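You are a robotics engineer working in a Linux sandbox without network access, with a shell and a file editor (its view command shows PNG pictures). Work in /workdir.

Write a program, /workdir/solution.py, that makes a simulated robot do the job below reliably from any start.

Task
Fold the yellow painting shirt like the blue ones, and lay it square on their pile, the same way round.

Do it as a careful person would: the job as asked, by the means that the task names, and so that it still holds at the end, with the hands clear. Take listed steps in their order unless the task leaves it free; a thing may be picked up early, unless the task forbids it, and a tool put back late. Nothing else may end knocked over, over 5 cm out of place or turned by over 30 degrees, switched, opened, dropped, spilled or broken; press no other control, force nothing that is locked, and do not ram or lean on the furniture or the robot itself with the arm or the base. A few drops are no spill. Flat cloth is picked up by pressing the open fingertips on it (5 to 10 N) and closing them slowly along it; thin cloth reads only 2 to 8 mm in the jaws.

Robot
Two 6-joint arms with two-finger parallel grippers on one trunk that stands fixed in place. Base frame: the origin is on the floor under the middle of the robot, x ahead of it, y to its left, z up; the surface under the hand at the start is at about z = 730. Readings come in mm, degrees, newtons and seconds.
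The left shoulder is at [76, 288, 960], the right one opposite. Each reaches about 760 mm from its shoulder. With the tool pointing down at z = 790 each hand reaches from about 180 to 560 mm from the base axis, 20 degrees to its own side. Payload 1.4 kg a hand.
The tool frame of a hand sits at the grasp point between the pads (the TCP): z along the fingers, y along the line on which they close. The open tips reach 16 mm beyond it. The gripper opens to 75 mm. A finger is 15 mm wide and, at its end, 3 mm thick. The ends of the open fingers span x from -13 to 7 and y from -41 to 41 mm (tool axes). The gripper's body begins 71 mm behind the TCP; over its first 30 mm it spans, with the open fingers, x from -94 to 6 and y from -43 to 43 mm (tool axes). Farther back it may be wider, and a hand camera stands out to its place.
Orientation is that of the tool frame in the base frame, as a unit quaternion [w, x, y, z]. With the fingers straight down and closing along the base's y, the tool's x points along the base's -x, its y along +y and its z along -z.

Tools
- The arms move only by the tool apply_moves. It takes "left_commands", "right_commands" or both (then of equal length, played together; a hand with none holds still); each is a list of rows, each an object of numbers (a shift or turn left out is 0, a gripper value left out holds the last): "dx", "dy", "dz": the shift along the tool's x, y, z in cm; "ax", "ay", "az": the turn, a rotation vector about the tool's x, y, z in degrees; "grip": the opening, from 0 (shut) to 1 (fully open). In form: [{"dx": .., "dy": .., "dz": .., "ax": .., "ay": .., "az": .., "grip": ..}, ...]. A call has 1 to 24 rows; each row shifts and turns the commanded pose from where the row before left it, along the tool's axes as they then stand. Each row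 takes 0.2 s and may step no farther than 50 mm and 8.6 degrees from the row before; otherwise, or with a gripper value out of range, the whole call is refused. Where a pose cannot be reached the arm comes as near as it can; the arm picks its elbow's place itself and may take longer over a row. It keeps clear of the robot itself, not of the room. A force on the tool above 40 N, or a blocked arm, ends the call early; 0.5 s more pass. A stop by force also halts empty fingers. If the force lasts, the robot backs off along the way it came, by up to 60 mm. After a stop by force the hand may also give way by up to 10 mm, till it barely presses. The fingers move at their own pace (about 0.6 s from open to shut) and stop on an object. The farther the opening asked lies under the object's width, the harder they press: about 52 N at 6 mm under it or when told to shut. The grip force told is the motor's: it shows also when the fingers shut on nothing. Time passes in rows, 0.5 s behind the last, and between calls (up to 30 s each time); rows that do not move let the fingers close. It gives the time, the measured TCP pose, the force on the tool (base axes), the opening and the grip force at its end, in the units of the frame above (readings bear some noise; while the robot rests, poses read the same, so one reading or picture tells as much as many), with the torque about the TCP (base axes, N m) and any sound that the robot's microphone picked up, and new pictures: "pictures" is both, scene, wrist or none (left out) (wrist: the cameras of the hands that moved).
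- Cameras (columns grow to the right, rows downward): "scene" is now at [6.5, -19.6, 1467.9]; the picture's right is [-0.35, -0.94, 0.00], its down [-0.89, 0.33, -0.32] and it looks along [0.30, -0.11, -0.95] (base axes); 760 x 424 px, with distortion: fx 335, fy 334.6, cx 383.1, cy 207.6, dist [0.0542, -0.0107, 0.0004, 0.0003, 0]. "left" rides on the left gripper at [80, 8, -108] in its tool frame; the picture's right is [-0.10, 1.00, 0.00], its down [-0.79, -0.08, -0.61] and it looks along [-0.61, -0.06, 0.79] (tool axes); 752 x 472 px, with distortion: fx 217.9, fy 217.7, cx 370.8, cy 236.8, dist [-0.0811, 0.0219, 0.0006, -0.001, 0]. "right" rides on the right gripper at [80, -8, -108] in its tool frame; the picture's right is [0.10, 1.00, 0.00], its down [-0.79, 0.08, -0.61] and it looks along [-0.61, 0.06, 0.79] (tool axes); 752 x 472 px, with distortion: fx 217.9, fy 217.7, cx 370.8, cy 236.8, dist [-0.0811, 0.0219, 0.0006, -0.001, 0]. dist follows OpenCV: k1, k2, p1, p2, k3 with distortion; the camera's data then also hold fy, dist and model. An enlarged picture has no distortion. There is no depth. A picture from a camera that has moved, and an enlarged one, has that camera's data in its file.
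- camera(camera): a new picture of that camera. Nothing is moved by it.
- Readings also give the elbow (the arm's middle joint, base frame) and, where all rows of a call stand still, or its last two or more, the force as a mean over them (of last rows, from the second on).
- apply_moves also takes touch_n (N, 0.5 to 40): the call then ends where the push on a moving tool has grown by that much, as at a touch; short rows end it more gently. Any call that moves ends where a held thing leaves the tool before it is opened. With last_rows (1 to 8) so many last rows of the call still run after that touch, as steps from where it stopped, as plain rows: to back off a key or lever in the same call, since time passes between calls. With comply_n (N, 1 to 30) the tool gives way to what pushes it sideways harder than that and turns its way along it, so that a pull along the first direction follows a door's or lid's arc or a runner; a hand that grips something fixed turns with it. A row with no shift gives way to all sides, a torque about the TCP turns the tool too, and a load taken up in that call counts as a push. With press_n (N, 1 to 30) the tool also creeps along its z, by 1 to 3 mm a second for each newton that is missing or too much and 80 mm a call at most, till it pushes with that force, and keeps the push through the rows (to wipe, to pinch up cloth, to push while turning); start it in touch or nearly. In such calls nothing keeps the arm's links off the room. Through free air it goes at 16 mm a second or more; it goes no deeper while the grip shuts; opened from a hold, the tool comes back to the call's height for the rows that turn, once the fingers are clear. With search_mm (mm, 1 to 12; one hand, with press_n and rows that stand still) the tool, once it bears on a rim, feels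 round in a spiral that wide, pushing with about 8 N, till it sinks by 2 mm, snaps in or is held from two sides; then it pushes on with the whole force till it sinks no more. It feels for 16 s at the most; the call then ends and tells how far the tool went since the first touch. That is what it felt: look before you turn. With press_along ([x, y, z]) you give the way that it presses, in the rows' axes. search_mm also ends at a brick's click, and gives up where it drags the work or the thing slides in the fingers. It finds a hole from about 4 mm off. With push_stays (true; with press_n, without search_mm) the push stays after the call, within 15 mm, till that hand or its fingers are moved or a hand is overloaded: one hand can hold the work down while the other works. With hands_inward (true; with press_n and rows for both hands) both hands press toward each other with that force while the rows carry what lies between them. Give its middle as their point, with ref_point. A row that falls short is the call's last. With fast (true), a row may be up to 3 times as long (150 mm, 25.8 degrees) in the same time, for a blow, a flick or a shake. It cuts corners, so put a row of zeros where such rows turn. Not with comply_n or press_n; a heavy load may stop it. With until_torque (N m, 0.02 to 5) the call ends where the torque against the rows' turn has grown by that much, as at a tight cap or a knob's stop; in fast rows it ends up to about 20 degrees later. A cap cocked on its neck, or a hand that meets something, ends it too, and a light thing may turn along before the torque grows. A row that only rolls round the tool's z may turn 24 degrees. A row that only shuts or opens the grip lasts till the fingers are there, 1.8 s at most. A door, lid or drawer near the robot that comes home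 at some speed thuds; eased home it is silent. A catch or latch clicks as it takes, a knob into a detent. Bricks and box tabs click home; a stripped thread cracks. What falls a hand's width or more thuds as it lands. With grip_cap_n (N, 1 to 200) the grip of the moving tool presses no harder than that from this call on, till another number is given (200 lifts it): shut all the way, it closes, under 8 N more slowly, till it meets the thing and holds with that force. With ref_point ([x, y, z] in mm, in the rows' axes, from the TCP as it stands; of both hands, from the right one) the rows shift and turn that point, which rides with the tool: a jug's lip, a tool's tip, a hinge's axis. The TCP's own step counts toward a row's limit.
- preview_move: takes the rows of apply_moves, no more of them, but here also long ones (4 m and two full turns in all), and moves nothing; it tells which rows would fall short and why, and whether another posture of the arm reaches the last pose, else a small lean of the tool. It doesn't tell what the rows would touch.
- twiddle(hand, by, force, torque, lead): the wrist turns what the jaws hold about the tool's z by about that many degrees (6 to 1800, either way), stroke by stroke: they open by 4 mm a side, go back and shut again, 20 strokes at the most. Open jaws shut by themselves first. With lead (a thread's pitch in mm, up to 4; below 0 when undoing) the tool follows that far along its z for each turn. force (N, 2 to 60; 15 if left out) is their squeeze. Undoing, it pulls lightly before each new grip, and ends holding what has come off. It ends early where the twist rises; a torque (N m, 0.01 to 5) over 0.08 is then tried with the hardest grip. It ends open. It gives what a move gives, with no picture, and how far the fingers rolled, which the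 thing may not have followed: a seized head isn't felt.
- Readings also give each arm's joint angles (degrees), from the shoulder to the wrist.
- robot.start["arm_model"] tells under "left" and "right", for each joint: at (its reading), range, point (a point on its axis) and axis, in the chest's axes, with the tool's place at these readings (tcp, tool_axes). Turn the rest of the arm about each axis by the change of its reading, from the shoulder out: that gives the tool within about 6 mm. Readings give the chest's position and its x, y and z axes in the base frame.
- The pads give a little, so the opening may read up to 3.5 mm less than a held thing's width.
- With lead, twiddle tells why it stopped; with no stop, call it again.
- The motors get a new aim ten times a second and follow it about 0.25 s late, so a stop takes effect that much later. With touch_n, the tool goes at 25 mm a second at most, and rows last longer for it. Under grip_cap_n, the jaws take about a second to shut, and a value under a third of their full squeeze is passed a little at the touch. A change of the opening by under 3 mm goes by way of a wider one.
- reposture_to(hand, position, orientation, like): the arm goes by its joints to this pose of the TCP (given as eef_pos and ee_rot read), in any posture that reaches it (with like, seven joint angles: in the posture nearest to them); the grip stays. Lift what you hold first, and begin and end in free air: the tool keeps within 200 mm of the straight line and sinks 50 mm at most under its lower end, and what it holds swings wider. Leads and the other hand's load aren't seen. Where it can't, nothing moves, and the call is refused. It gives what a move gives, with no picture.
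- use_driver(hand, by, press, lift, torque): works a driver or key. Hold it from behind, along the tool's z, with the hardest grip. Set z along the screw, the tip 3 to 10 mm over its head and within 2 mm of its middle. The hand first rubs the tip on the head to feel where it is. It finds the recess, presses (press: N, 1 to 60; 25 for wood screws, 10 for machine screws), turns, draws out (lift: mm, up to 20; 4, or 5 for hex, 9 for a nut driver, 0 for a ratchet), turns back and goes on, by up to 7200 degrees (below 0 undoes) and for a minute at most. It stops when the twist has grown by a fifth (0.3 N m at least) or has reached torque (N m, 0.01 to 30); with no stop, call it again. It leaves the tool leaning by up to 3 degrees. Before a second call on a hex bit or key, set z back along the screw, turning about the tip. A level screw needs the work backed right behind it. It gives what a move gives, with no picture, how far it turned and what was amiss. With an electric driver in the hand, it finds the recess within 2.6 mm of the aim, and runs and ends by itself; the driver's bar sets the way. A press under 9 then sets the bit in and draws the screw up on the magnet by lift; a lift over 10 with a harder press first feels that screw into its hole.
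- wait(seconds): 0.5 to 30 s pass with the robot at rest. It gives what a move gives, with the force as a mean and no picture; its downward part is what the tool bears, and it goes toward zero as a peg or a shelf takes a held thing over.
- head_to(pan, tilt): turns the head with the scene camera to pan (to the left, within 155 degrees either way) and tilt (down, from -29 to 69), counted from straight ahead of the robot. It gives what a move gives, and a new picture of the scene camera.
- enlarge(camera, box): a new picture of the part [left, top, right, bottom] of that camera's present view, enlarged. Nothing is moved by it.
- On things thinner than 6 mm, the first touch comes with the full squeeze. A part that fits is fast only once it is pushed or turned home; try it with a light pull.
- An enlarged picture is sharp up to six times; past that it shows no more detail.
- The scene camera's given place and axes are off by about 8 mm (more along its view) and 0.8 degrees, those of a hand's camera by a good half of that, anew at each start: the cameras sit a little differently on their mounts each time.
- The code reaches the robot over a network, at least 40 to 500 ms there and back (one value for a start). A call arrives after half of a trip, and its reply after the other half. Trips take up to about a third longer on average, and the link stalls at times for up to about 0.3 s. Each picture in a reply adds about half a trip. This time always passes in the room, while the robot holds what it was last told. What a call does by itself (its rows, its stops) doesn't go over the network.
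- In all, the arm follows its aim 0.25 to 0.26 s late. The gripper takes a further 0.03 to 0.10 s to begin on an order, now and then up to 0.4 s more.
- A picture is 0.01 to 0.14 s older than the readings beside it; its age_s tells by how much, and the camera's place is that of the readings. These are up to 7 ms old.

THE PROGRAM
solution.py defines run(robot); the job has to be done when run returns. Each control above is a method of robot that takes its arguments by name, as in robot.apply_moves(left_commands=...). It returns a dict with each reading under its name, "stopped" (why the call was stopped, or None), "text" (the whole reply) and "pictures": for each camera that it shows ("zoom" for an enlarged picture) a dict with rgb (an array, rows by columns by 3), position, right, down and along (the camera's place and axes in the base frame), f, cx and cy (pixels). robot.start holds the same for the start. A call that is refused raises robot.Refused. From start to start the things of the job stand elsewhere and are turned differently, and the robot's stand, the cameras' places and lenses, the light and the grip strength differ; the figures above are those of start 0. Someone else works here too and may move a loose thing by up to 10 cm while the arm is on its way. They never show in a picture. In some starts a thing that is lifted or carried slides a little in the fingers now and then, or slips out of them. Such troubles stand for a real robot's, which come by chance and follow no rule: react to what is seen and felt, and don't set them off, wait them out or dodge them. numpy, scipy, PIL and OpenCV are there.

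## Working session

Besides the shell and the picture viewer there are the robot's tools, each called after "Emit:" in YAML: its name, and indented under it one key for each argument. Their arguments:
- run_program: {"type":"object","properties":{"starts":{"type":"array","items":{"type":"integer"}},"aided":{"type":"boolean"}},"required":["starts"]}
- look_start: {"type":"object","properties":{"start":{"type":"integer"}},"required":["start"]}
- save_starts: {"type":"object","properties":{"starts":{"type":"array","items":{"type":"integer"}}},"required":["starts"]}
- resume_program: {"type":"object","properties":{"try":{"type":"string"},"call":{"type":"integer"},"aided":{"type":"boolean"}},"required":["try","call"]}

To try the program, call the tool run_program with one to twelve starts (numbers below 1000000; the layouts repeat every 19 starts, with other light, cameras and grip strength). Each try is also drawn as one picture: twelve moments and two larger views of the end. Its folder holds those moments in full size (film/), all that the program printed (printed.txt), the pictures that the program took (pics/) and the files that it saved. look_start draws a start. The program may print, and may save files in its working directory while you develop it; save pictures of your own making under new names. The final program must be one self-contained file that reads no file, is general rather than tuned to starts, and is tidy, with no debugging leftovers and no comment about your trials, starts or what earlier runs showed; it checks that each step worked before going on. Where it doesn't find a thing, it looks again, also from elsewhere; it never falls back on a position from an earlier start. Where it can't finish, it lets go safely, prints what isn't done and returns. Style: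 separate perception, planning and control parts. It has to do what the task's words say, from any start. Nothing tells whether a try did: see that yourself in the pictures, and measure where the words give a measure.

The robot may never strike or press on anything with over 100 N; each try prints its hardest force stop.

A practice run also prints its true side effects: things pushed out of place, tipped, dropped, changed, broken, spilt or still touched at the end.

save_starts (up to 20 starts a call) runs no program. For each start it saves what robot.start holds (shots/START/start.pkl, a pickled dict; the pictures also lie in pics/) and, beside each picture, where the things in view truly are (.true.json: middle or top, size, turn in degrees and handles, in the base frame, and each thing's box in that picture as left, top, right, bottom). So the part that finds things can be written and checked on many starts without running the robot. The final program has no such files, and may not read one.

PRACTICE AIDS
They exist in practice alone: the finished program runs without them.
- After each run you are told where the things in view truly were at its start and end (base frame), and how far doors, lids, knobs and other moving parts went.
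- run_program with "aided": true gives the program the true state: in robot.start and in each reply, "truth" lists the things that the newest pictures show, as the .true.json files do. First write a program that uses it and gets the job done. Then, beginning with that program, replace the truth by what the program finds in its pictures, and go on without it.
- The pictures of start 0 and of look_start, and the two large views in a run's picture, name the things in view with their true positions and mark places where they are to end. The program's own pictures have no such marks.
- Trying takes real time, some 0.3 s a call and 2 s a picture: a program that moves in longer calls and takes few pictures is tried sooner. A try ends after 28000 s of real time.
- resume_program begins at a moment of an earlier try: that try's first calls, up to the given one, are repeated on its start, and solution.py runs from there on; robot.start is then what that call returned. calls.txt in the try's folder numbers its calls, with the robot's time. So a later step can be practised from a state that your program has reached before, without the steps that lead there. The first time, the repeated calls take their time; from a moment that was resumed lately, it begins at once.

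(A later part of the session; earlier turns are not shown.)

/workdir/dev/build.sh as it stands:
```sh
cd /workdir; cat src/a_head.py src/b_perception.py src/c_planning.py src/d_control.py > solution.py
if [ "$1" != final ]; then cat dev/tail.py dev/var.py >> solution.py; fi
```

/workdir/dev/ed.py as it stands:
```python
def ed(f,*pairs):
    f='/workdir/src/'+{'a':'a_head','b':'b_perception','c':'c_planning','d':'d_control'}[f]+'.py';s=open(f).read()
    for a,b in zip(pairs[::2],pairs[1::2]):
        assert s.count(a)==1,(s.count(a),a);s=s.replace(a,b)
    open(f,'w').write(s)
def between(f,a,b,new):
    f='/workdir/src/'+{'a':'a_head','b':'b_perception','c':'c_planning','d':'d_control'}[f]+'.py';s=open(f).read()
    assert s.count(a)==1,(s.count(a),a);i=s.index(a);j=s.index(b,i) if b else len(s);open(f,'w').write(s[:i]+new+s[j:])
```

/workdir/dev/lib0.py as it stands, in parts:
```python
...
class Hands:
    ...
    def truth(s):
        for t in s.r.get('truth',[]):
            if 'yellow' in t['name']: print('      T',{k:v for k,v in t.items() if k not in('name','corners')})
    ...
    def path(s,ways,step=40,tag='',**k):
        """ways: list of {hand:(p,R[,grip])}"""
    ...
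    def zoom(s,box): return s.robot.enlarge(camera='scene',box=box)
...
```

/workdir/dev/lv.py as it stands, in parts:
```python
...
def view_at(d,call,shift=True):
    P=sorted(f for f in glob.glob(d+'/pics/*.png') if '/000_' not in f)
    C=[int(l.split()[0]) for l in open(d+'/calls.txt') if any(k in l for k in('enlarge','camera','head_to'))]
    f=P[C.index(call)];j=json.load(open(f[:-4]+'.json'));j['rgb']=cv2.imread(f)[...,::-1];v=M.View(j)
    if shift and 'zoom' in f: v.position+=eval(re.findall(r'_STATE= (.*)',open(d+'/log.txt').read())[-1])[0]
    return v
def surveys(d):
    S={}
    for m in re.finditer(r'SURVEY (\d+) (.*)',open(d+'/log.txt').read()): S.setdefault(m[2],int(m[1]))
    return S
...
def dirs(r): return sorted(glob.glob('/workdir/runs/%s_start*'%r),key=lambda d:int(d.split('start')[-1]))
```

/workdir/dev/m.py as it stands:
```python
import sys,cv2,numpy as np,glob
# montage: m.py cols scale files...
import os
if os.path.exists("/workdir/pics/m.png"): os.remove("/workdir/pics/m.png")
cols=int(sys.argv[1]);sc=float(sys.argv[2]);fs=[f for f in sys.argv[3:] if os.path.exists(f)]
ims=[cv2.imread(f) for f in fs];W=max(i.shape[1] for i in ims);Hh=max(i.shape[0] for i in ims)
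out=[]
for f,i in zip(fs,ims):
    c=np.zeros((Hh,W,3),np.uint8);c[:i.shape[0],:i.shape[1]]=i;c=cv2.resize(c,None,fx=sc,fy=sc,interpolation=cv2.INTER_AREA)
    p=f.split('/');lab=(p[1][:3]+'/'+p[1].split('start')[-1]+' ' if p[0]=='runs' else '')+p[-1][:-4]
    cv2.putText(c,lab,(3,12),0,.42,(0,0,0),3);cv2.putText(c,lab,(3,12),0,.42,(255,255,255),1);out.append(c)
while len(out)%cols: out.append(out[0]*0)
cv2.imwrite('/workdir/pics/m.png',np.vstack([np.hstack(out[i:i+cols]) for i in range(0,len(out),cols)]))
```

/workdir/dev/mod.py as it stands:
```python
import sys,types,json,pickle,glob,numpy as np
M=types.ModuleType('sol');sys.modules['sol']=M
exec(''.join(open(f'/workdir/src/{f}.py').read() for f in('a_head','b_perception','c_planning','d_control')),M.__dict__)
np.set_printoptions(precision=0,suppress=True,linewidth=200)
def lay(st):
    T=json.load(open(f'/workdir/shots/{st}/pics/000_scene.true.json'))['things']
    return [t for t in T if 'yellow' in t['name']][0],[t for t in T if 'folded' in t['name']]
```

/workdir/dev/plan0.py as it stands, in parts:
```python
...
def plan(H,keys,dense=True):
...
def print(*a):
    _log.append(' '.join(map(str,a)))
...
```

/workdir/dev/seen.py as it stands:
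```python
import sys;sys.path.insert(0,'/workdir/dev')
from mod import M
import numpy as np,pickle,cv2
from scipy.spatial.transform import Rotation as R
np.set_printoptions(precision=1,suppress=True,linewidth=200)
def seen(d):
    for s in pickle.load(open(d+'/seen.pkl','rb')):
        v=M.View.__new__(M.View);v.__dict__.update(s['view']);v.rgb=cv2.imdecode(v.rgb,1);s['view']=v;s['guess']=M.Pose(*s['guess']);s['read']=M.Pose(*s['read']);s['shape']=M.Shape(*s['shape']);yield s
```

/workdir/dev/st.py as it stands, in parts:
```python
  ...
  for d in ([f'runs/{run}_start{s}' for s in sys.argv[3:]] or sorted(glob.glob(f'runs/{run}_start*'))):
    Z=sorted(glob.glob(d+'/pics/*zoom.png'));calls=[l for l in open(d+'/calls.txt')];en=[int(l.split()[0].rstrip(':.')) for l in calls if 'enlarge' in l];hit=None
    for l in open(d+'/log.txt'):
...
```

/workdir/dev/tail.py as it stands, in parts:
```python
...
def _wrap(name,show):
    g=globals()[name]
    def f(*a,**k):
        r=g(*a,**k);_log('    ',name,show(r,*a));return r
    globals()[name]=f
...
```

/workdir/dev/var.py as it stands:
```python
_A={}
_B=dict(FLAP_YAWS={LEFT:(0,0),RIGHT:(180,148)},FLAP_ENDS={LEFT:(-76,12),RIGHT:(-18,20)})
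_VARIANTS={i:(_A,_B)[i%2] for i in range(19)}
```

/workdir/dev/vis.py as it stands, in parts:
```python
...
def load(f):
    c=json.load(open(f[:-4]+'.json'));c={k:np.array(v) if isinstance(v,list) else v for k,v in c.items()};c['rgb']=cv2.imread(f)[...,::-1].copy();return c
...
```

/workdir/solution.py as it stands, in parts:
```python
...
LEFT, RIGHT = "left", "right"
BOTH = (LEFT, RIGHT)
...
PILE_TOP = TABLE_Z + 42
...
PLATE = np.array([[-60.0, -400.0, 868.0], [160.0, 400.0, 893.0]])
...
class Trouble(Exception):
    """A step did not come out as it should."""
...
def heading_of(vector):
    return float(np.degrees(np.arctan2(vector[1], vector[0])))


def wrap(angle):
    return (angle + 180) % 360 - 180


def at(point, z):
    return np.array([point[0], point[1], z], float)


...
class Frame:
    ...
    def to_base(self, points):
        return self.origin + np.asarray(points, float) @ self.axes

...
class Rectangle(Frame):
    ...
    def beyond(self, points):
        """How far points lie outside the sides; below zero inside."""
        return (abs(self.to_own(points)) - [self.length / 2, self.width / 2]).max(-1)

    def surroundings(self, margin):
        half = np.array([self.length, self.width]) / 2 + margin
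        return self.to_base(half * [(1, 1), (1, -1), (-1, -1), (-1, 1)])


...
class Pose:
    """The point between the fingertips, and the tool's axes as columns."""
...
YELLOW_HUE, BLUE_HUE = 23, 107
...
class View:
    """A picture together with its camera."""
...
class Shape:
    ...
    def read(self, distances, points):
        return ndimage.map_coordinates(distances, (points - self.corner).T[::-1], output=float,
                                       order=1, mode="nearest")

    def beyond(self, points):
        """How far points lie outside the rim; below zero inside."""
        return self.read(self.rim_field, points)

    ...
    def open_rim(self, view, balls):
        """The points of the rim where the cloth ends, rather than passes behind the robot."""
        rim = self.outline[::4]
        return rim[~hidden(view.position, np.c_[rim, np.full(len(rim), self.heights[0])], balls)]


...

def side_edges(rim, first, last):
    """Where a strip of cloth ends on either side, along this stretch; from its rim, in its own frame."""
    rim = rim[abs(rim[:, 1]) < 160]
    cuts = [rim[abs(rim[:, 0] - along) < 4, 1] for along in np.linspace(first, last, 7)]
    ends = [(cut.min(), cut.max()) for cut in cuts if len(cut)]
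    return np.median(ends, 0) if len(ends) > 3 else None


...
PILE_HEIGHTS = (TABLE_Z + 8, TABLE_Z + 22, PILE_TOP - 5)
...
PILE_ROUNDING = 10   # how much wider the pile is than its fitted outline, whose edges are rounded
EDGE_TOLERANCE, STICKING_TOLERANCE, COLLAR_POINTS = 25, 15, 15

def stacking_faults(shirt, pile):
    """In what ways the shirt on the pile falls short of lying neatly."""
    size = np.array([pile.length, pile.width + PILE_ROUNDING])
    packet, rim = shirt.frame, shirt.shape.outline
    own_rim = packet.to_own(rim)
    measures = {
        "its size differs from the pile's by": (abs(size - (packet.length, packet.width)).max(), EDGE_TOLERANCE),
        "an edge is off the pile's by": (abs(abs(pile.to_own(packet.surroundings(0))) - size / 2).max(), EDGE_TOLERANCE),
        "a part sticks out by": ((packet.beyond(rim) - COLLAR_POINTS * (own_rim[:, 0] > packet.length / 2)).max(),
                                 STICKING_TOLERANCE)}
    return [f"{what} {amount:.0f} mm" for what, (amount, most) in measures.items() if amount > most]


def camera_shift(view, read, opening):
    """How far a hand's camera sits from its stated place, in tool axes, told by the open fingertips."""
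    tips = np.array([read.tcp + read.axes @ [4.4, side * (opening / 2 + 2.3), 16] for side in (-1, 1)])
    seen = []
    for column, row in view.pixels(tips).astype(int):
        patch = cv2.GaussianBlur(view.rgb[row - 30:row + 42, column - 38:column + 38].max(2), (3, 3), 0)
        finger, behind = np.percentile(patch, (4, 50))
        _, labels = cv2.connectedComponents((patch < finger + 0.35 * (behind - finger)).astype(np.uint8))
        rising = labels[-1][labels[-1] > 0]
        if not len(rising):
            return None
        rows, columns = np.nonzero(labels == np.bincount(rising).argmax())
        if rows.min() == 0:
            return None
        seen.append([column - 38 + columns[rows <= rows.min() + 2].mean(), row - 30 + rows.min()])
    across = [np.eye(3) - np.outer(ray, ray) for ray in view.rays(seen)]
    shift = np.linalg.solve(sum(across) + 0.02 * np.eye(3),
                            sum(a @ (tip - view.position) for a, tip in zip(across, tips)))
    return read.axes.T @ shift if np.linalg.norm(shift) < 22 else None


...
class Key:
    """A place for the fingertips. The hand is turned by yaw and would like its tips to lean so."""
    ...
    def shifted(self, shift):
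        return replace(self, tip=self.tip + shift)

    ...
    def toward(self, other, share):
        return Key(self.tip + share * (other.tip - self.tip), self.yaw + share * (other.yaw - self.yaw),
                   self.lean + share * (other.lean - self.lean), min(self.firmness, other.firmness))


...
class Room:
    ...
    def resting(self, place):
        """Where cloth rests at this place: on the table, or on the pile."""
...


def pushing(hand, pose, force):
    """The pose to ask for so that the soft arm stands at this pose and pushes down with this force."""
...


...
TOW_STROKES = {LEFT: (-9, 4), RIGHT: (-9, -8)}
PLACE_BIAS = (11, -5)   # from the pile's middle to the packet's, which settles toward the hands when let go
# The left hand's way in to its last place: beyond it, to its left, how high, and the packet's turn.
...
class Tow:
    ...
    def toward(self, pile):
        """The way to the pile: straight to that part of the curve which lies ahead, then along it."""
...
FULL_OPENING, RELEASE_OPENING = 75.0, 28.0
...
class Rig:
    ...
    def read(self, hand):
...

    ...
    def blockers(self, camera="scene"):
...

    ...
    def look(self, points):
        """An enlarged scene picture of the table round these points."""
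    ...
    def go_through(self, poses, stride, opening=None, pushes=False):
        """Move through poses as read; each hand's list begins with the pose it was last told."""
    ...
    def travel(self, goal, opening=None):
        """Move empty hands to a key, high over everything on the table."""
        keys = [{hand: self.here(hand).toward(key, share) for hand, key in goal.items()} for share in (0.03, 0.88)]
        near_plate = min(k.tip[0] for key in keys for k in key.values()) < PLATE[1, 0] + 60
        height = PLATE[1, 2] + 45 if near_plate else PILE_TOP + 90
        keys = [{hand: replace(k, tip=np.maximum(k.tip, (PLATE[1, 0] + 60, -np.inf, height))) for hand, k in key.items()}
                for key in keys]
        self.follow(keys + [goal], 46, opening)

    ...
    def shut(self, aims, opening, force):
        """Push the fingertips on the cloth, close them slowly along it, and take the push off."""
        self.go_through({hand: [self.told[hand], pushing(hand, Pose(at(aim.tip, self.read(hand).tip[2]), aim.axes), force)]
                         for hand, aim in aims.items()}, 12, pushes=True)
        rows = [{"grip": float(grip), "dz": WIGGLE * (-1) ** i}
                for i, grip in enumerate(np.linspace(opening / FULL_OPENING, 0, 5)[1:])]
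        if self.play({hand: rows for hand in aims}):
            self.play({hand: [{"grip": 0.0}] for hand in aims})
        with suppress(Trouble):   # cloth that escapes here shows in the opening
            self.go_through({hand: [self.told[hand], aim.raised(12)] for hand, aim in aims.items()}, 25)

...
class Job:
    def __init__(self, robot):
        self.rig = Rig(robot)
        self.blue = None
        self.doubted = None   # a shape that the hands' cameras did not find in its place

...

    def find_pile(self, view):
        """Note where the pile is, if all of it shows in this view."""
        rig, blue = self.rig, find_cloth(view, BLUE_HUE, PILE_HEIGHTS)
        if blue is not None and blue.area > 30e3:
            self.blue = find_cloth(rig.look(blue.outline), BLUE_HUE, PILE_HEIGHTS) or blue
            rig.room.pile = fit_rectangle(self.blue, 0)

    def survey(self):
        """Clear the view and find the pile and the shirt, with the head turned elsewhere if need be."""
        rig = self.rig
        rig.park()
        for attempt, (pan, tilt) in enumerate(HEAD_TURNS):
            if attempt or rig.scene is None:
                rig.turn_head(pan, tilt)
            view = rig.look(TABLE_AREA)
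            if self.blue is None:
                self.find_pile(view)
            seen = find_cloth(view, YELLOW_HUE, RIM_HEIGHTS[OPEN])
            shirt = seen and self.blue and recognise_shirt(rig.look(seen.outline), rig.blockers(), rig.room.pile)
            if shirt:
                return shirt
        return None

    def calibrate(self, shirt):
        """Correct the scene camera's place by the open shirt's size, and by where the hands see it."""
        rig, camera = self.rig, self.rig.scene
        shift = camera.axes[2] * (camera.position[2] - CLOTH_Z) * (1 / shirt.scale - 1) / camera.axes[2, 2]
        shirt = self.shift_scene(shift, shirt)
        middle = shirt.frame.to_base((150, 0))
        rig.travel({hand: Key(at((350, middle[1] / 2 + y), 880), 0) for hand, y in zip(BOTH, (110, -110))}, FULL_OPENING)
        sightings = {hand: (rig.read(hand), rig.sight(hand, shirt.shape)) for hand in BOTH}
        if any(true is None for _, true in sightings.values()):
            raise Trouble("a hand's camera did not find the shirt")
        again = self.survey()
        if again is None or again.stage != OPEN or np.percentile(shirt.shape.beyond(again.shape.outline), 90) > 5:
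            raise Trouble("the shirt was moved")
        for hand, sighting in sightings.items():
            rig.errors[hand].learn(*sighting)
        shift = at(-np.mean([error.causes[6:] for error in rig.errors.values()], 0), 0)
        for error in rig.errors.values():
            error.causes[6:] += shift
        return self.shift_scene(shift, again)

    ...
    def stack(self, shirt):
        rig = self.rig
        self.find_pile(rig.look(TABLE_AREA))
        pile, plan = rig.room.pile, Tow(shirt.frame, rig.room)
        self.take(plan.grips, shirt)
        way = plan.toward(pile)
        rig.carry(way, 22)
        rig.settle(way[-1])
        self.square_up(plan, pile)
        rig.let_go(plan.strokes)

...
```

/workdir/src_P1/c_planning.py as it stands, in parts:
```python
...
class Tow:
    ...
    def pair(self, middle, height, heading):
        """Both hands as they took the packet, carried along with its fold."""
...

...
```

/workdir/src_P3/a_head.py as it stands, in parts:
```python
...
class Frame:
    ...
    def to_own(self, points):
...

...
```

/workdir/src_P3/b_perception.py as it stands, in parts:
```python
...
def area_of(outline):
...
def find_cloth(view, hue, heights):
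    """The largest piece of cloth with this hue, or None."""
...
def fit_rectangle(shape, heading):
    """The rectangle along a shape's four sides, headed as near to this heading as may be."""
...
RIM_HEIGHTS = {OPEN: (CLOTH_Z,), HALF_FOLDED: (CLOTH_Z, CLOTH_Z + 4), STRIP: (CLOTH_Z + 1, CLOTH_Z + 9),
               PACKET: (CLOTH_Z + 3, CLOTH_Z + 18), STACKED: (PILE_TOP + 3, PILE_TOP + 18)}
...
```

View /workdir/pics/m.png

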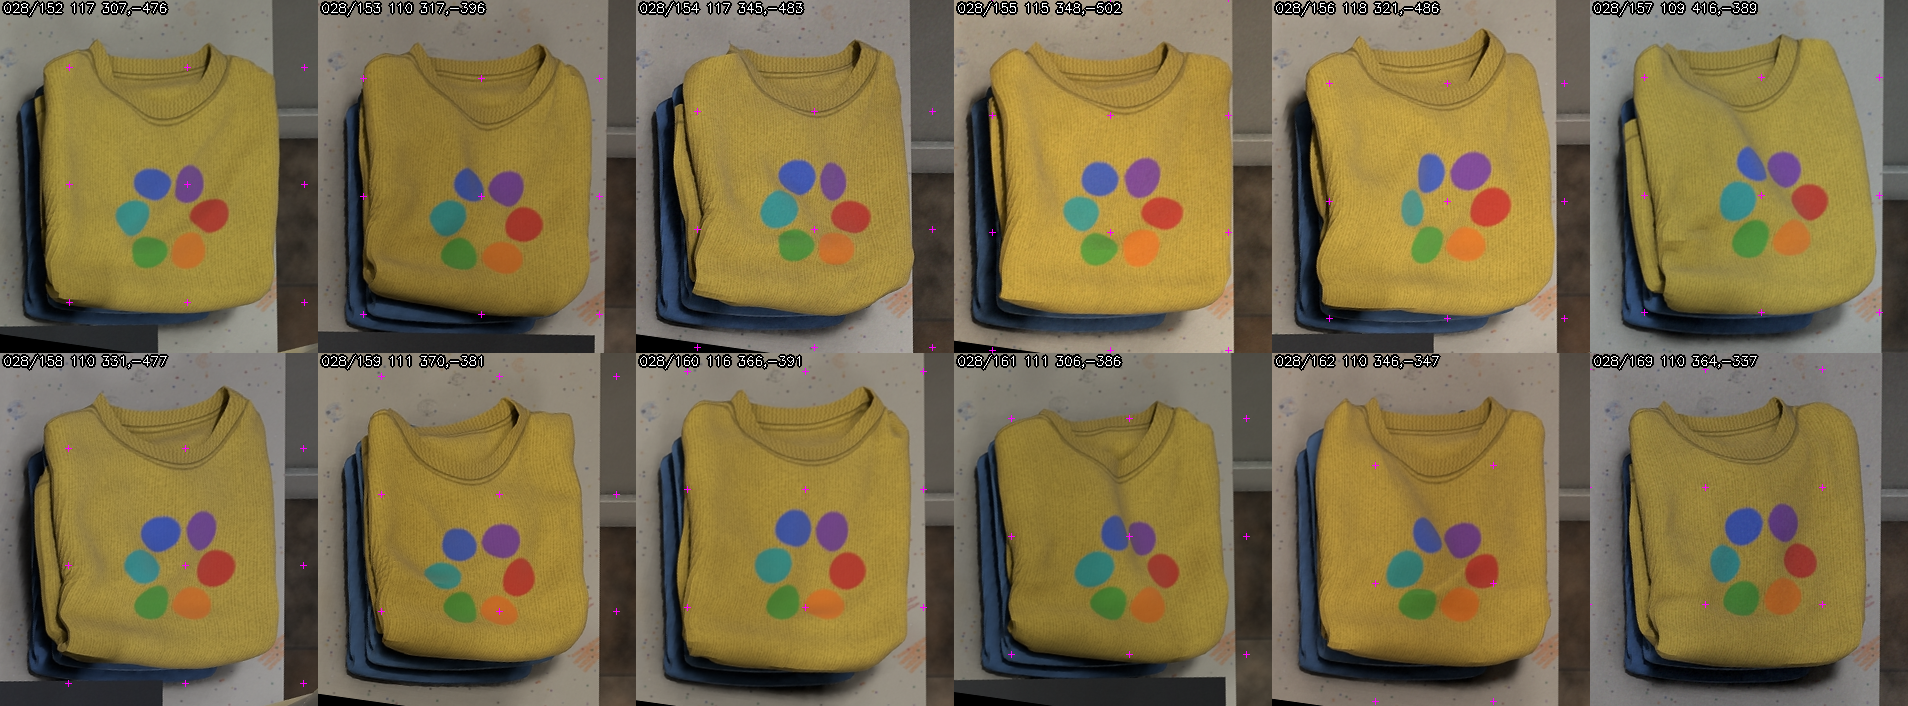

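View /workdir/pics/m2.png

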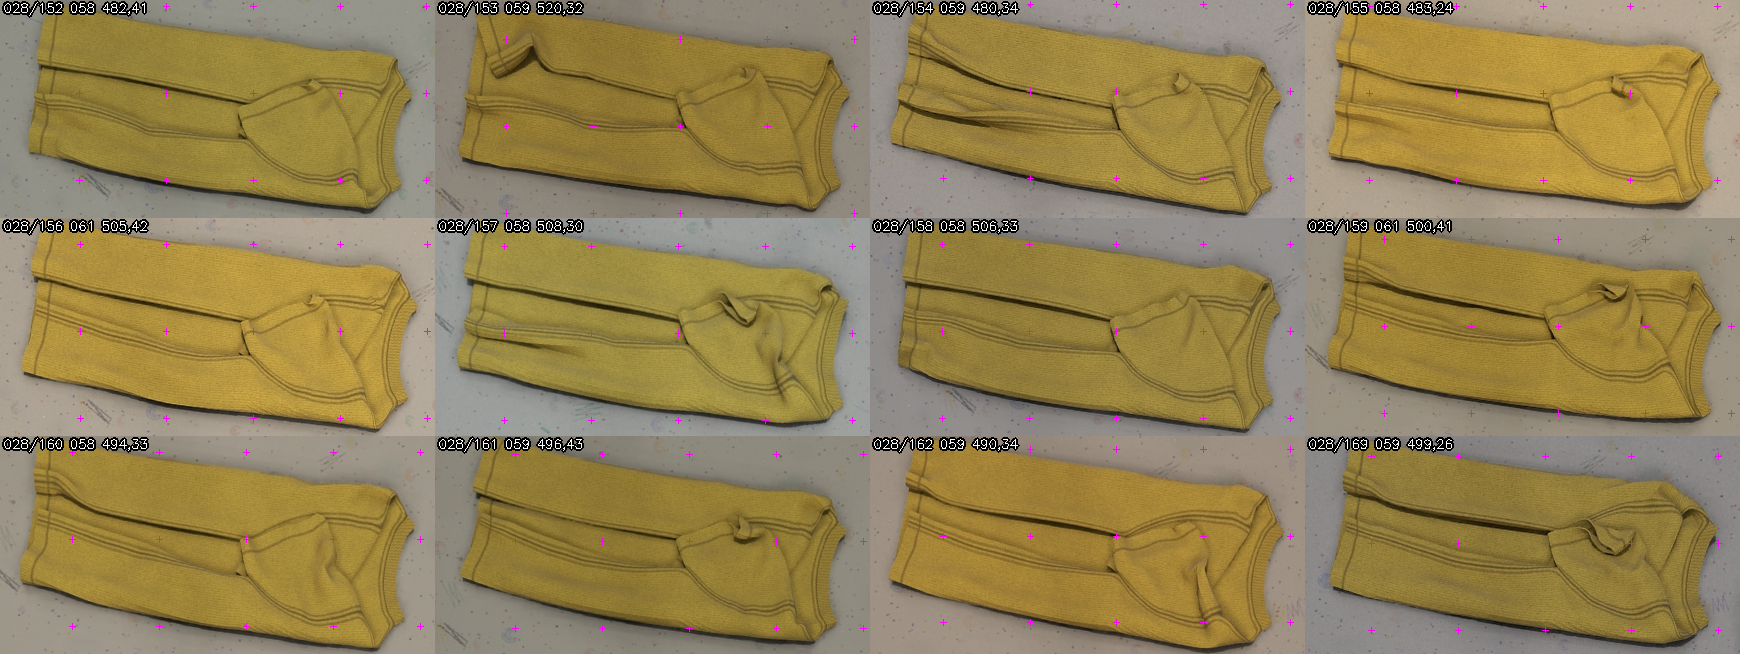

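View /workdir/pics/m1.png

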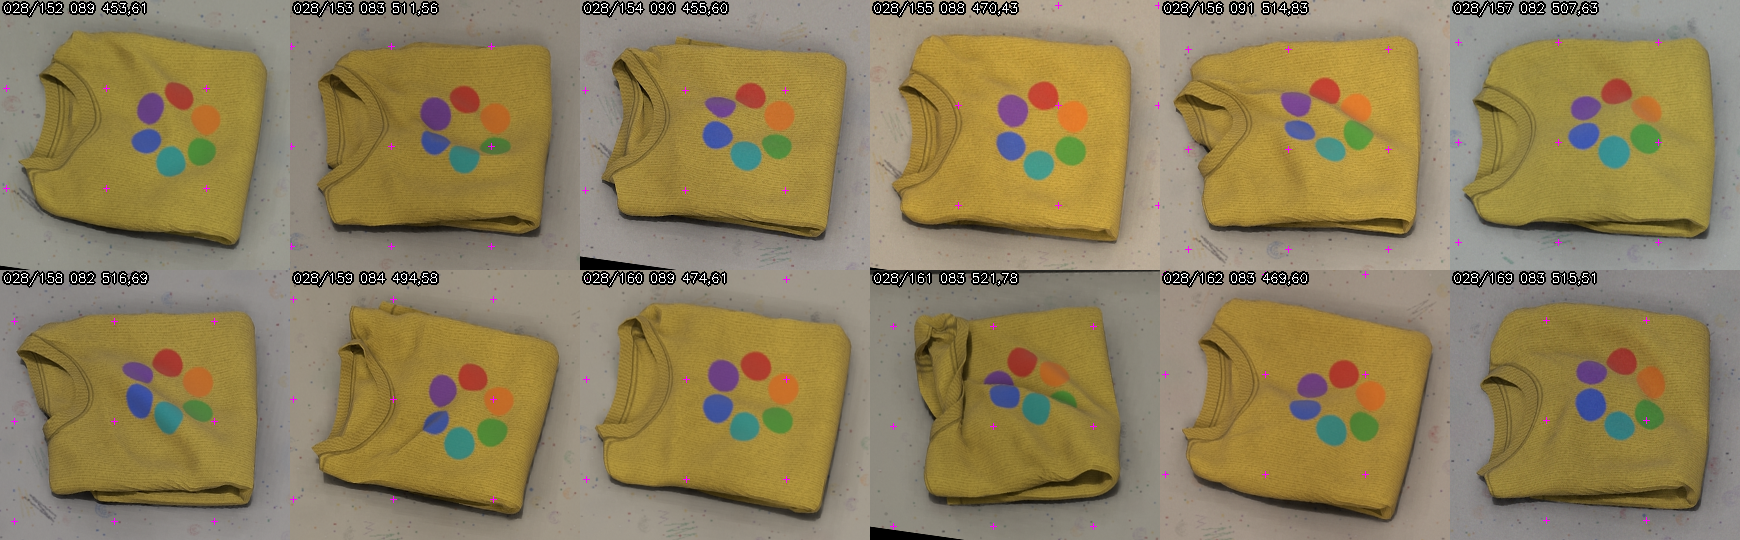

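```bash
cd /workdir && cp -r src src_P4 && cat dev/fin.py && python3 - <<'E'
import pickle
T=pickle.load(open('runs/028_start152/truth.pkl','rb'))
print(T[-1])
E
ls runs/028_start152 runs/028_start152/film; sh dev/build.sh final; awk 'length>120{print FILENAME": "FNR": "length}' solution.py; python3 -m pyflakes solution.py; python3 - <<'E'
import ast,re
s=open('/workdir/solution.py').read()
t=ast.parse(s)
names=set()
for n in ast.walk(t):
    if isinstance(n,(ast.FunctionDef,ast.ClassDef)): names.add(n.name)
    if isinstance(n,ast.Name) and isinstance(n.ctx,ast.Store): names.add(n.id)
    if isinstance(n,ast.Attribute) and isinstance(n.ctx,ast.Store): names.add(n.attr)
print([n for n in names if len(re.findall(r'\b'+n+r'\b',s))<2])
E
```

```text
import pickle,json,glob,numpy as np,sys,re
np.set_printoptions(precision=0,suppress=True,linewidth=200)
for d in sorted(glob.glob('runs/%s_*'%sys.argv[1])):
    T={t[0]:t for t in pickle.load(open(d+'/truth.pkl','rb'))};S={m[2]:int(m[1]) for m in re.finditer(r'SURVEY (\d+) (.*)',open(d+'/log.txt').read())}
    o=d.split('start')[-1]+' tops '+' '.join('%d'%(T[n][1]['top_z']-(772 if 'pile' in k else 730)) for k,n in S.items() if n in T and k!='open')
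    if 'folded' in S:
        t=T[S['folded']][1];o+=' p-neck %d'%(t['neck'][1]-np.mean(t['own_corners'][:2],0)[1])
    if 'on the pile' in S:
        _,t,p=T[S['on the pile']];p=[q[2] for q in T.values() if q[2]][0];c=np.array(p[0][0])
        o+=' corners '+' '.join(str((np.array(k[:2])-c).astype(int)) for k in t['corners'])+' neck %s hem %d mid %s'%((t['neck'][:2]-c).astype(int),np.mean(t['own_corners'][:2],0)[0]-c[0],(t['centre'][:2]-c).astype(int))
    print(o)
(94, {'name': 'yellow painting shirt', 'centre': [295.0, -478.0, 783.0], 'corners': [[200.0, -566.0, 792.0], [394.0, -575.0, 782.0], [397.0, -385.0, 788.0], [201.0, -392.0, 794.0]], 'top_z': 804.0, 'own_corners': [[375.0, -449.0, 781.0], [378.0, -496.0, 785.0], [349.0, -440.0, 789.0], [308.0, -498.0, 779.0]], 'lies_open': 0.29, 'neck': [413.0, -482.0, 773.0]}, [([308.0, -483.0], -89.0)])
runs/028_start152:
calls.txt
film
film.png
log.txt
pics
printed.txt
seen.pkl
solution.py
truth.pkl

runs/028_start152/film:
00_0s.png
01_13s.png
02_35s.png
03_53s.png
04_72s.png
05_86s.png
06_108s.png
07_121s.png
08_139s.png
09_160s.png
10_189s.png
11_200s.png
solution.py: 369: 121
solution.py: 1039: 121
solution.py: 1071: 123
solution.py: 1167: 121
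[]
python3.13: No module named pyflakes
```

View /workdir/runs/028_start152/film.png

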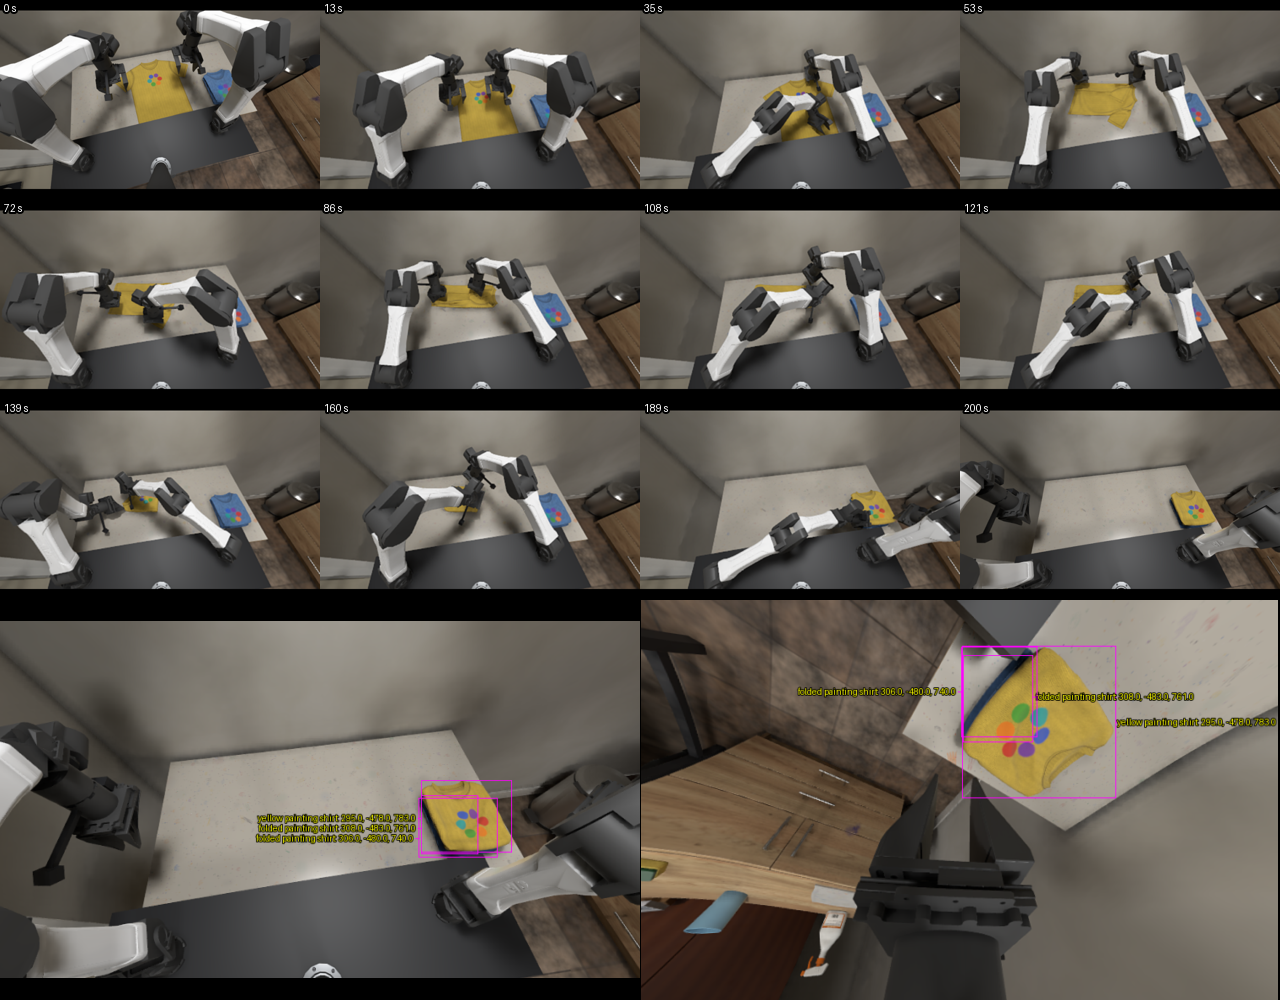

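```bash
cd /workdir && cat dev/z.py | head -30; cat dev/lv.py | head -20; ls runs/028_start152/pics | head -12; head -12 runs/028_start152/calls.txt | cut -c1-140; grep -n "fit_rectangle B" runs/028_start15[2-6]/log.txt
```

```text
import sys,os,glob;sys.path.insert(0,'/workdir/dev')
from vis import *
# z.py cols half_x half_y mm/px z files : ortho crops centred on the yellow cloth
cols=int(sys.argv[1]);hx,hy,s,z=map(float,sys.argv[2:6]);out=[]
if os.path.exists('/workdir/pics/m.png'): os.remove('/workdir/pics/m.png')
for f in sys.argv[6:]:
    p=load(f);c=ortho(p,z,(150,750),(-700,500),3);h=cv2.cvtColor(c,cv2.COLOR_BGR2HSV).astype(int)
    m=cv2.morphologyEx(((abs(h[...,0]-25)<8)&(h[...,1]>105)&(h[...,2]>70)).astype(np.uint8),cv2.MORPH_OPEN,np.ones((5,5)));r,q=np.nonzero(m)
    x,y=(750-3*r.mean(),500-3*q.mean()) if len(r) else (400,0);x,y=round(x),round(y)
    c=ortho(p,z,(x-hx,x+hx),(y-hy,y+hy),s);p=f.split('/');lab=p[1][:3]+'/'+p[1].split('start')[-1]+' '+p[-1][:3]+' %d,%d'%(x,y)
    cv2.putText(c,lab,(3,12),0,.42,(0,0,0),3);cv2.putText(c,lab,(3,12),0,.42,(255,255,255),1);out.append(c)
while len(out)%cols: out.append(out[0]*0)
cv2.imwrite('/workdir/pics/m.png',np.vstack([np.hstack(out[i:i+cols]) for i in range(0,len(out),cols)]))
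import sys;sys.path.insert(0,'/workdir/dev')
from seen import *
import glob,json,re
def view_at(d,call,shift=True):
    P=sorted(f for f in glob.glob(d+'/pics/*.png') if '/000_' not in f)
    C=[int(l.split()[0]) for l in open(d+'/calls.txt') if any(k in l for k in('enlarge','camera','head_to'))]
    f=P[C.index(call)];j=json.load(open(f[:-4]+'.json'));j['rgb']=cv2.imread(f)[...,::-1];v=M.View(j)
    if shift and 'zoom' in f: v.position+=eval(re.findall(r'_STATE= (.*)',open(d+'/log.txt').read())[-1])[0]
    return v
def surveys(d):
    S={}
    for m in re.finditer(r'SURVEY (\d+) (.*)',open(d+'/log.txt').read()): S.setdefault(m[2],int(m[1]))
    return S
NOB=np.array([[0,0,3000,1.]]);FAR=M.Rectangle(np.array([0,-2000.]),0,200,200)
def shirt_at(d,stage):
    S=surveys(d);return M.recognise_shirt(view_at(d,S[stage]),NOB,FAR) if stage in S else None
def dirs(r): return sorted(glob.glob('/workdir/runs/%s_start*'%r),key=lambda d:int(d.split('start')[-1]))
000_left.json
000_left.png
000_right.json
000_right.png
000_scene.json
000_scene.png
002_scene.json
002_scene.png
003_zoom.json
003_zoom.png
004_zoom.json
004_zoom.png
1 4.2 s apply_moves
2 5.5 s head_to
3 5.9 s enlarge
4 6.4 s enlarge
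5 6.9 s enlarge
6 13.0 s apply_moves
7 13.3 s camera
8 14.3 s camera
9 20.1 s apply_moves
10 20.3 s enlarge
11 20.8 s enlarge
12 29.0 s apply_moves
runs/028_start152/log.txt:3:     fit_rectangle B [ 296.7 -469. ] h1.0 210x174
runs/028_start152/log.txt:90:     fit_rectangle B [ 306.5 -482.7] h1.1 214x178
runs/028_start153/log.txt:3:     fit_rectangle B [ 300.4 -391.4] h-0.3 212x178
runs/028_start153/log.txt:83:     fit_rectangle B [ 283.1 -383.1] h-0.3 213x179
runs/028_start154/log.txt:3:     fit_rectangle B [ 334.3 -476.2] h0.4 210x176
runs/028_start154/log.txt:91:     fit_rectangle B [ 344.8 -481.7] h0.4 213x178
runs/028_start155/log.txt:3:     fit_rectangle B [ 337.2 -495.8] h0.3 214x179
runs/028_start155/log.txt:89:     fit_rectangle B [ 349.9 -491. ] h0.4 215x180
runs/028_start156/log.txt:3:     fit_rectangle B [ 306.9 -483.6] h0.5 216x180
runs/028_start156/log.txt:89:     fit_rectangle B [ 296.9 -489. ] h0.5 215x179
```

```bash
cd /workdir && cat dev/seen.py | head; cat > dev/p1.py <<'E'
import sys;sys.path.insert(0,'/workdir/dev')
from lv import *
from multiprocessing import Pool
def one(d):
    try:
        v=view_at(d,4,False);b=M.find_cloth(v,M.BLUE_HUE,M.PILE_HEIGHTS);r=M.fit_rectangle(b,0)
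        H=[(r.to_own(h.mean(0)),M.area_of(h)) for h in b.holes]
        m=np.average([h for h,a in H],0,[a for h,a in H])
        o='%s %dx%d n%d %s'%(d[-12:],r.length,r.width,len(H),m.round())
        S=surveys(d)
        if 'on the pile' in S:
            y=M.find_cloth(view_at(d,S['on the pile']),M.YELLOW_HUE,M.RIM_HEIGHTS[M.STACKED]);q=M.fit_rectangle(y,0)
            H=[(q.to_own(h.mean(0)),M.area_of(h)) for h in y.holes]
            o+=' | n%d %s'%(len(H),np.average([h for h,a in H],0,[a for h,a in H]).round())
        return o
    except Exception as e: return d[-12:]+' '+repr(e)[:60]
with Pool(4) as p:
    R=p.map(one,dirs('026')+dirs('027')+dirs('028')+dirs('025'))
for i in range(0,len(R),2): print(R[i].ljust(62),R[i+1])
E
python3 dev/p1.py; python3 dev/m.py 3 0.6 runs/028_start15[2-4]/pics/004_zoom.png
```

```text
import sys;sys.path.insert(0,'/workdir/dev')
from mod import M
import numpy as np,pickle,cv2
from scipy.spatial.transform import Rotation as R
np.set_printoptions(precision=1,suppress=True,linewidth=200)
def seen(d):
    for s in pickle.load(open(d+'/seen.pkl','rb')):
        v=M.View.__new__(M.View);v.__dict__.update(s['view']);v.rgb=cv2.imdecode(v.rgb,1);s['view']=v;s['guess']=M.Pose(*s['guess']);s['read']=M.Pose(*s['read']);s['shape']=M.Shape(*s['shape']);yield s
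026_start112 211x176 n3 [-47.  -6.] | n5 [-30. -17.]           026_start113 222x185 n4 [-46.  -0.] | n6 [-37.  -7.]
026_start114 212x178 n3 [-40.  -1.] | n5 [-33.  -6.]           026_start115 213x177 n2 [-44.  -7.] | n6 [-35. -15.]
026_start116 214x177 n3 [-39.   1.] | n5 [-32. -12.]           026_start117 212x177 n3 [-39.   0.] | n6 [-38.  -6.]
026_start118 211x176 n3 [-39.  -0.] | n5 [-32.  -5.]           026_start119 211x175 n2 [-43.  -8.] | n6 [-28. -16.]
026_start120 213x179 n3 [-39.   2.] | n6 [-33.  -2.]           026_start121 215x179 n3 [-48.  -5.] | n5 [-22.  -7.]
026_start122 208x175 n3 [-45.  -5.] | n6 [-29.  -4.]           026_start123 209x174 n2 [-43.  -7.] | n6 [-31.  -5.]
027_start124 211x176 n3 [-47.  -5.] | n5 [-26. -20.]           027_start125 213x177 n3 [-46.  -6.] | n5 [-25. -24.]
027_start126 210x173 n3 [-38.   1.] | n5 [-34. -15.]           027_start127 215x177 n3 [-48.  -5.] | n5 [-34. -11.]
027_start128 212x176 n3 [-47.  -6.] | n6 [-30. -11.]           027_start129 215x180 n2 [-45.  -7.] | n6 [-28.  -5.]
027_start130 214x179 n2 [-44.  -7.] | n6 [-30.  -7.]           027_start131 205x172 n3 [-45.  -6.] | n5 [-32. -11.]
027_start134 211x175 n2 [-44.  -7.] | n5 [-35. -16.]           027_start138 217x182 n3 [-47.  -5.] | n4 [ -9. -48.]
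027_start140 211x176 n3 [-47.  -6.] | n6 [-30. -10.]           027_start150 217x180 n3 [-49.  -5.] | n6 [-36. -16.]
028_start152 209x173 n3 [-39.  -1.] | n6 [-31.  -6.]           028_start153 212x178 n3 [-48.  -5.] | n6 [-33.  -6.]
028_start154 210x175 n3 [-38.  -0.] | n5 [-29. -10.]           028_start155 214x179 n3 [-42.  -3.] | n6 [-26.  -3.]
028_start156 215x179 n3 [-42.  -3.] | n5 [-25. -14.]           028_start157 215x179 n2 [-44.  -8.] | n5 [-24. -13.]
028_start158 211x176 n3 [-40.   0.] | n5 [-28. -13.]           028_start159 210x174 n3 [-47.  -5.] | n6 [-32.  -1.]
028_start160 215x180 n3 [-48.  -5.] | n6 [-25.  -9.]           028_start161 209x174 n3 [-46.  -6.] | n5 [-31.  -6.]
028_start162 212x178 n3 [-47.  -5.] | n5 [-31.  -5.]           028_start169 211x175 n3 [-48.  -5.] | n6 [-22.  -9.]
025_start100 213x178 n3 [-46.  -5.] | n5 [-33. -16.]           025_start101 218x182 n3 [-40.   2.] | n6 [-45.  -7.]
025_start102 210x174 n3 [-48.  -5.] | n6 [-26. -19.]           025_start103 216x180 n3 [-47.  -6.] | n6 [-35. -14.]
025_start104 212x176 n2 [-44.  -7.] | n5 [-32.  -6.]           025_start105 211x175 n3 [-47.  -6.] | n5 [-30.  -9.]
025_start106 220x183 n3 [-48.  -6.] | n6 [-34. -10.]           025_start107 209x175 n3 [-39.  -1.] | n5 [-38.  -7.]
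025_start108 209x175 n3 [-46.  -5.] | n6 [-27.  -4.]           025_start109 211x176 n3 [-47.  -5.] | n5 [-37.  -2.]
025_start110 213x177 n2 [-45.  -7.] | n6 [-35.  -2.]           025_start111 211x175 n3 [-46.  -5.] | n6 [-29.  -4.]
```

View /workdir/pics/m.png

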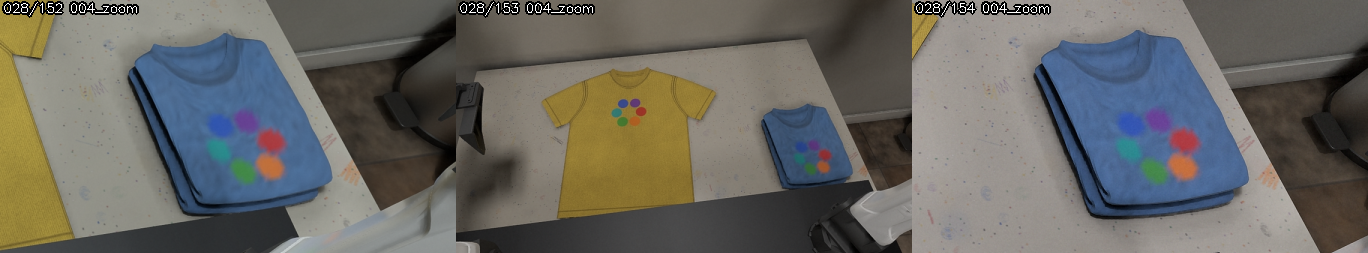

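```bash
cd /workdir && python3 - <<'E'
import sys;sys.path.insert(0,'dev')
from ed import *
ed('b','''def side_edges(rim''','''def collar_heading(shape):
    """Roughly where the collar of a folded shirt points: away from its print."""
    dots = np.average([hole.mean(0) for hole in shape.holes], 0, [area_of(hole) for hole in shape.holes])
    return heading_of(shape.middle - dots)


def side_edges(rim''')
between('b','def stacking_faults','def camera_shift','''def stacking_faults(shirt, pile):
    """In what ways the shirt on the pile falls short of lying neatly."""
    size = np.array([pile.length, pile.width + PILE_ROUNDING])
    packet, rim = shirt.frame, shirt.shape.outline
    corners = pile.to_own(packet.surroundings(0))
    by_collar = packet.to_own(rim)[:, 0] > packet.length / 2
    measures = {
        "its size differs from the pile's by": (abs(size - (packet.length, packet.width)).max(), EDGE_TOLERANCE),
        "an edge is off the pile's by": (abs(abs(corners) - size / 2).max(), EDGE_TOLERANCE),
        "a part sticks out by": ((packet.beyond(rim) - COLLAR_POINTS * by_collar).max(), STICKING_TOLERANCE)}
    faults = [f"{what} {amount:.0f} mm" for what, (amount, most) in measures.items() if amount > most]
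    if not shirt.shape.holes or abs(wrap(collar_heading(shirt.shape) - pile.heading)) > 60:
        faults.append("its print does not show where the pile's did")
    return faults


def lies_elsewhere(pile, view, balls):
    """Whether what shows of the pile past the robot lies off its noted place."""
    blue = find_cloth(view, BLUE_HUE, PILE_HEIGHTS)
    rim = [] if blue is None else blue.open_rim(view, balls)
    return len(rim) > 40 and np.percentile(abs(pile.beyond(rim)), 70) > 18


''')
between('d','    def find_pile','    def survey','''    def find_pile(self, view):
        """Note where the pile is and which way round it lies, if all of it shows in this view."""
        rig, seen = self.rig, find_cloth(view, BLUE_HUE, PILE_HEIGHTS)
        blue = seen and find_cloth(rig.look(seen.outline), BLUE_HUE, PILE_HEIGHTS)
        if blue and blue.area > 30e3 and blue.holes:
            rig.room.pile = fit_rectangle(blue, collar_heading(blue))

''')
ed('d','''        self.blue = None
''','','if self.blue is None:','if rig.room.pile is None:','seen and self.blue and','seen and rig.room.pile and',
'''        way = plan.toward(pile)
''','''        if lies_elsewhere(pile, rig.look(pile.surroundings(100)), rig.blockers()):
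            raise Trouble("the pile was moved")
        way = plan.toward(pile)
''',
'''        near_plate = min(k.tip[0] for key in keys for k in key.values()) < PLATE[1, 0] + 60
        height = PLATE[1, 2] + 45 if near_plate else PILE_TOP + 90
        keys = [{hand: replace(k, tip=np.maximum(k.tip, (PLATE[1, 0] + 60, -np.inf, height))) for hand, k in key.items()}
                for key in keys]
''','''        nearest = PLATE[1, 0] + 60
        near_plate = min(key.tip[0] for pair in keys for key in pair.values()) < nearest
        least = (nearest, -np.inf, PLATE[1, 2] + 45 if near_plate else PILE_TOP + 90)
        keys = [{hand: replace(key, tip=np.maximum(key.tip, least)) for hand, key in pair.items()} for pair in keys]
''',
'''        self.go_through({hand: [self.told[hand], pushing(hand, Pose(at(aim.tip, self.read(hand).tip[2]), aim.axes), force)]
                         for hand, aim in aims.items()}, 12, pushes=True)
''','''        resting = {hand: Pose(at(aim.tip, self.read(hand).tip[2]), aim.axes) for hand, aim in aims.items()}
        self.go_through({hand: [self.told[hand], pushing(hand, pose, force)] for hand, pose in resting.items()},
                        12, pushes=True)
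''',
'''        middle = shirt.frame.to_base((150, 0))
        rig.travel({hand: Key(at((350, middle[1] / 2 + y), 880), 0) for hand, y in zip(BOTH, (110, -110))}, FULL_OPENING)
''','''        toward_shirt = (0, shirt.frame.to_base((150, 0))[1] / 2, 0)
        rig.travel({hand: key.shifted(toward_shirt) for hand, key in OVERLOOKING.items()}, FULL_OPENING)
''')
ed('c','''-60)}

''','''-60)}
OVERLOOKING = {LEFT: Key(at((350, 110), 880), 0), RIGHT: Key(at((350, -110), 880), 0)}

''','PLACE_BIAS = (11, -5)','PLACE_BIAS = (11, -7)')
E
echo '_VARIANTS={}' > dev/var.py
cat >> dev/tail.py <<'E'
def _le(r,pile,view,balls):
    b=find_cloth(view,BLUE_HUE,PILE_HEIGHTS)
    if b is None: return 'none'
    rim=b.open_rim(view,balls);return '%s area %d n %d %s'%(r,b.area,len(rim),len(rim) and np.percentile(abs(pile.beyond(rim)),(50,70,90)))
_wrap('lies_elsewhere',_le)
E
sh dev/build.sh final; awk 'length>120{print FILENAME": "FNR": "length}' solution.py; grep -n "self.blue\|OVERLOOKING" solution.py; sh dev/build.sh
cat > dev/p2.py <<'E'
import sys;sys.path.insert(0,'/workdir/dev')
from lv import *
from multiprocessing import Pool
def one(d):
    try:
        f=sorted(glob.glob(d+'/pics/*zoom.png'))[1];j=json.load(open(f[:-4]+'.json'));j['rgb']=cv2.imread(f)[...,::-1];v=M.View(j)
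        b=M.find_cloth(v,M.BLUE_HUE,M.PILE_HEIGHTS);h=M.collar_heading(b)
        return b.area,len(b.holes),h,M.fit_rectangle(b,h).heading
    except Exception as e: print(d,repr(e)[:80])
with Pool(4) as p: R=np.array([r for r in p.map(one,sum([dirs('0%d'%i) for i in range(17,29)],[])) if r])
print(len(R),R.min(0),R.max(0))
E
python3 dev/p2.py
```

```text
496:OVERLOOKING = {LEFT: Key(at((350, 110), 880), 0), RIGHT: Key(at((350, -110), 880), 0)}
1184:        rig.travel({hand: key.shifted(toward_shirt) for hand, key in OVERLOOKING.items()}, FULL_OPENING)
/workdir/runs/020_start51 ZeroDivisionError("Weights sum to zero, can't be normalized")
/workdir/runs/017_start23 ZeroDivisionError("Weights sum to zero, can't be normalized")
/workdir/runs/018_start22 ZeroDivisionError("Weights sum to zero, can't be normalized")
/workdir/runs/018_start32 ZeroDivisionError("Weights sum to zero, can't be normalized")
/workdir/runs/019_start26 IndexError('list index out of range')
110 [17767.      1.    -32.2   -17.6] [41446.      4.     20.7     1.7]
```

```bash
cd /workdir && sed -i 's/        return b.area,len/        if b.area<33e3 or abs(h)>15 or len(b.holes)<2: print(f[14:],b.area,len(b.holes),round(h))\n        return b.area,len/' dev/p2.py && python3 dev/p2.py; python3 dev/m.py 4 0.5 $(for d in 020_start51 017_start23 018_start22 018_start32; do ls runs/$d/pics/*zoom.png | sed -n 2p; done)
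```

```text
020_start40/pics/004_zoom.png 26431.0 1 -32
020_start43/pics/005_zoom.png 17767.0 1 9
/workdir/runs/020_start51 ZeroDivisionError("Weights sum to zero, can't be normalized")
020_start52/pics/005_zoom.png 22374.0 1 -13
020_start53/pics/004_zoom.png 23082.0 1 -15
020_start55/pics/005_zoom.png 18467.0 1 9
018_start24/pics/005_zoom.png 20449.0 1 3
018_start26/pics/005_zoom.png 23725.0 1 -15
/workdir/runs/018_start32 ZeroDivisionError("Weights sum to zero, can't be normalized")
018_start35/pics/005_zoom.png 35804.0 2 15
/workdir/runs/019_start26 IndexError('list index out of range')
020_start26/pics/004_zoom.png 24250.0 1 -18
020_start38/pics/004_zoom.png 34869.0 2 16
020_start39/pics/005_zoom.png 24133.0 1 -16
017_start19/pics/004_zoom.png 33271.0 2 19
017_start20/pics/004_zoom.png 23130.0 1 -10
017_start21/pics/004_zoom.png 32749.0 2 21
/workdir/runs/017_start23 ZeroDivisionError("Weights sum to zero, can't be normalized")
017_start25/pics/004_zoom.png 27751.0 1 -32
017_start26/pics/004_zoom.png 24242.0 1 -18
018_start19/pics/004_zoom.png 33256.0 2 19
/workdir/runs/018_start22 ZeroDivisionError("Weights sum to zero, can't be normalized")
110 [17767.      1.    -32.2   -17.6] [41446.      4.     20.7     1.7]
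```

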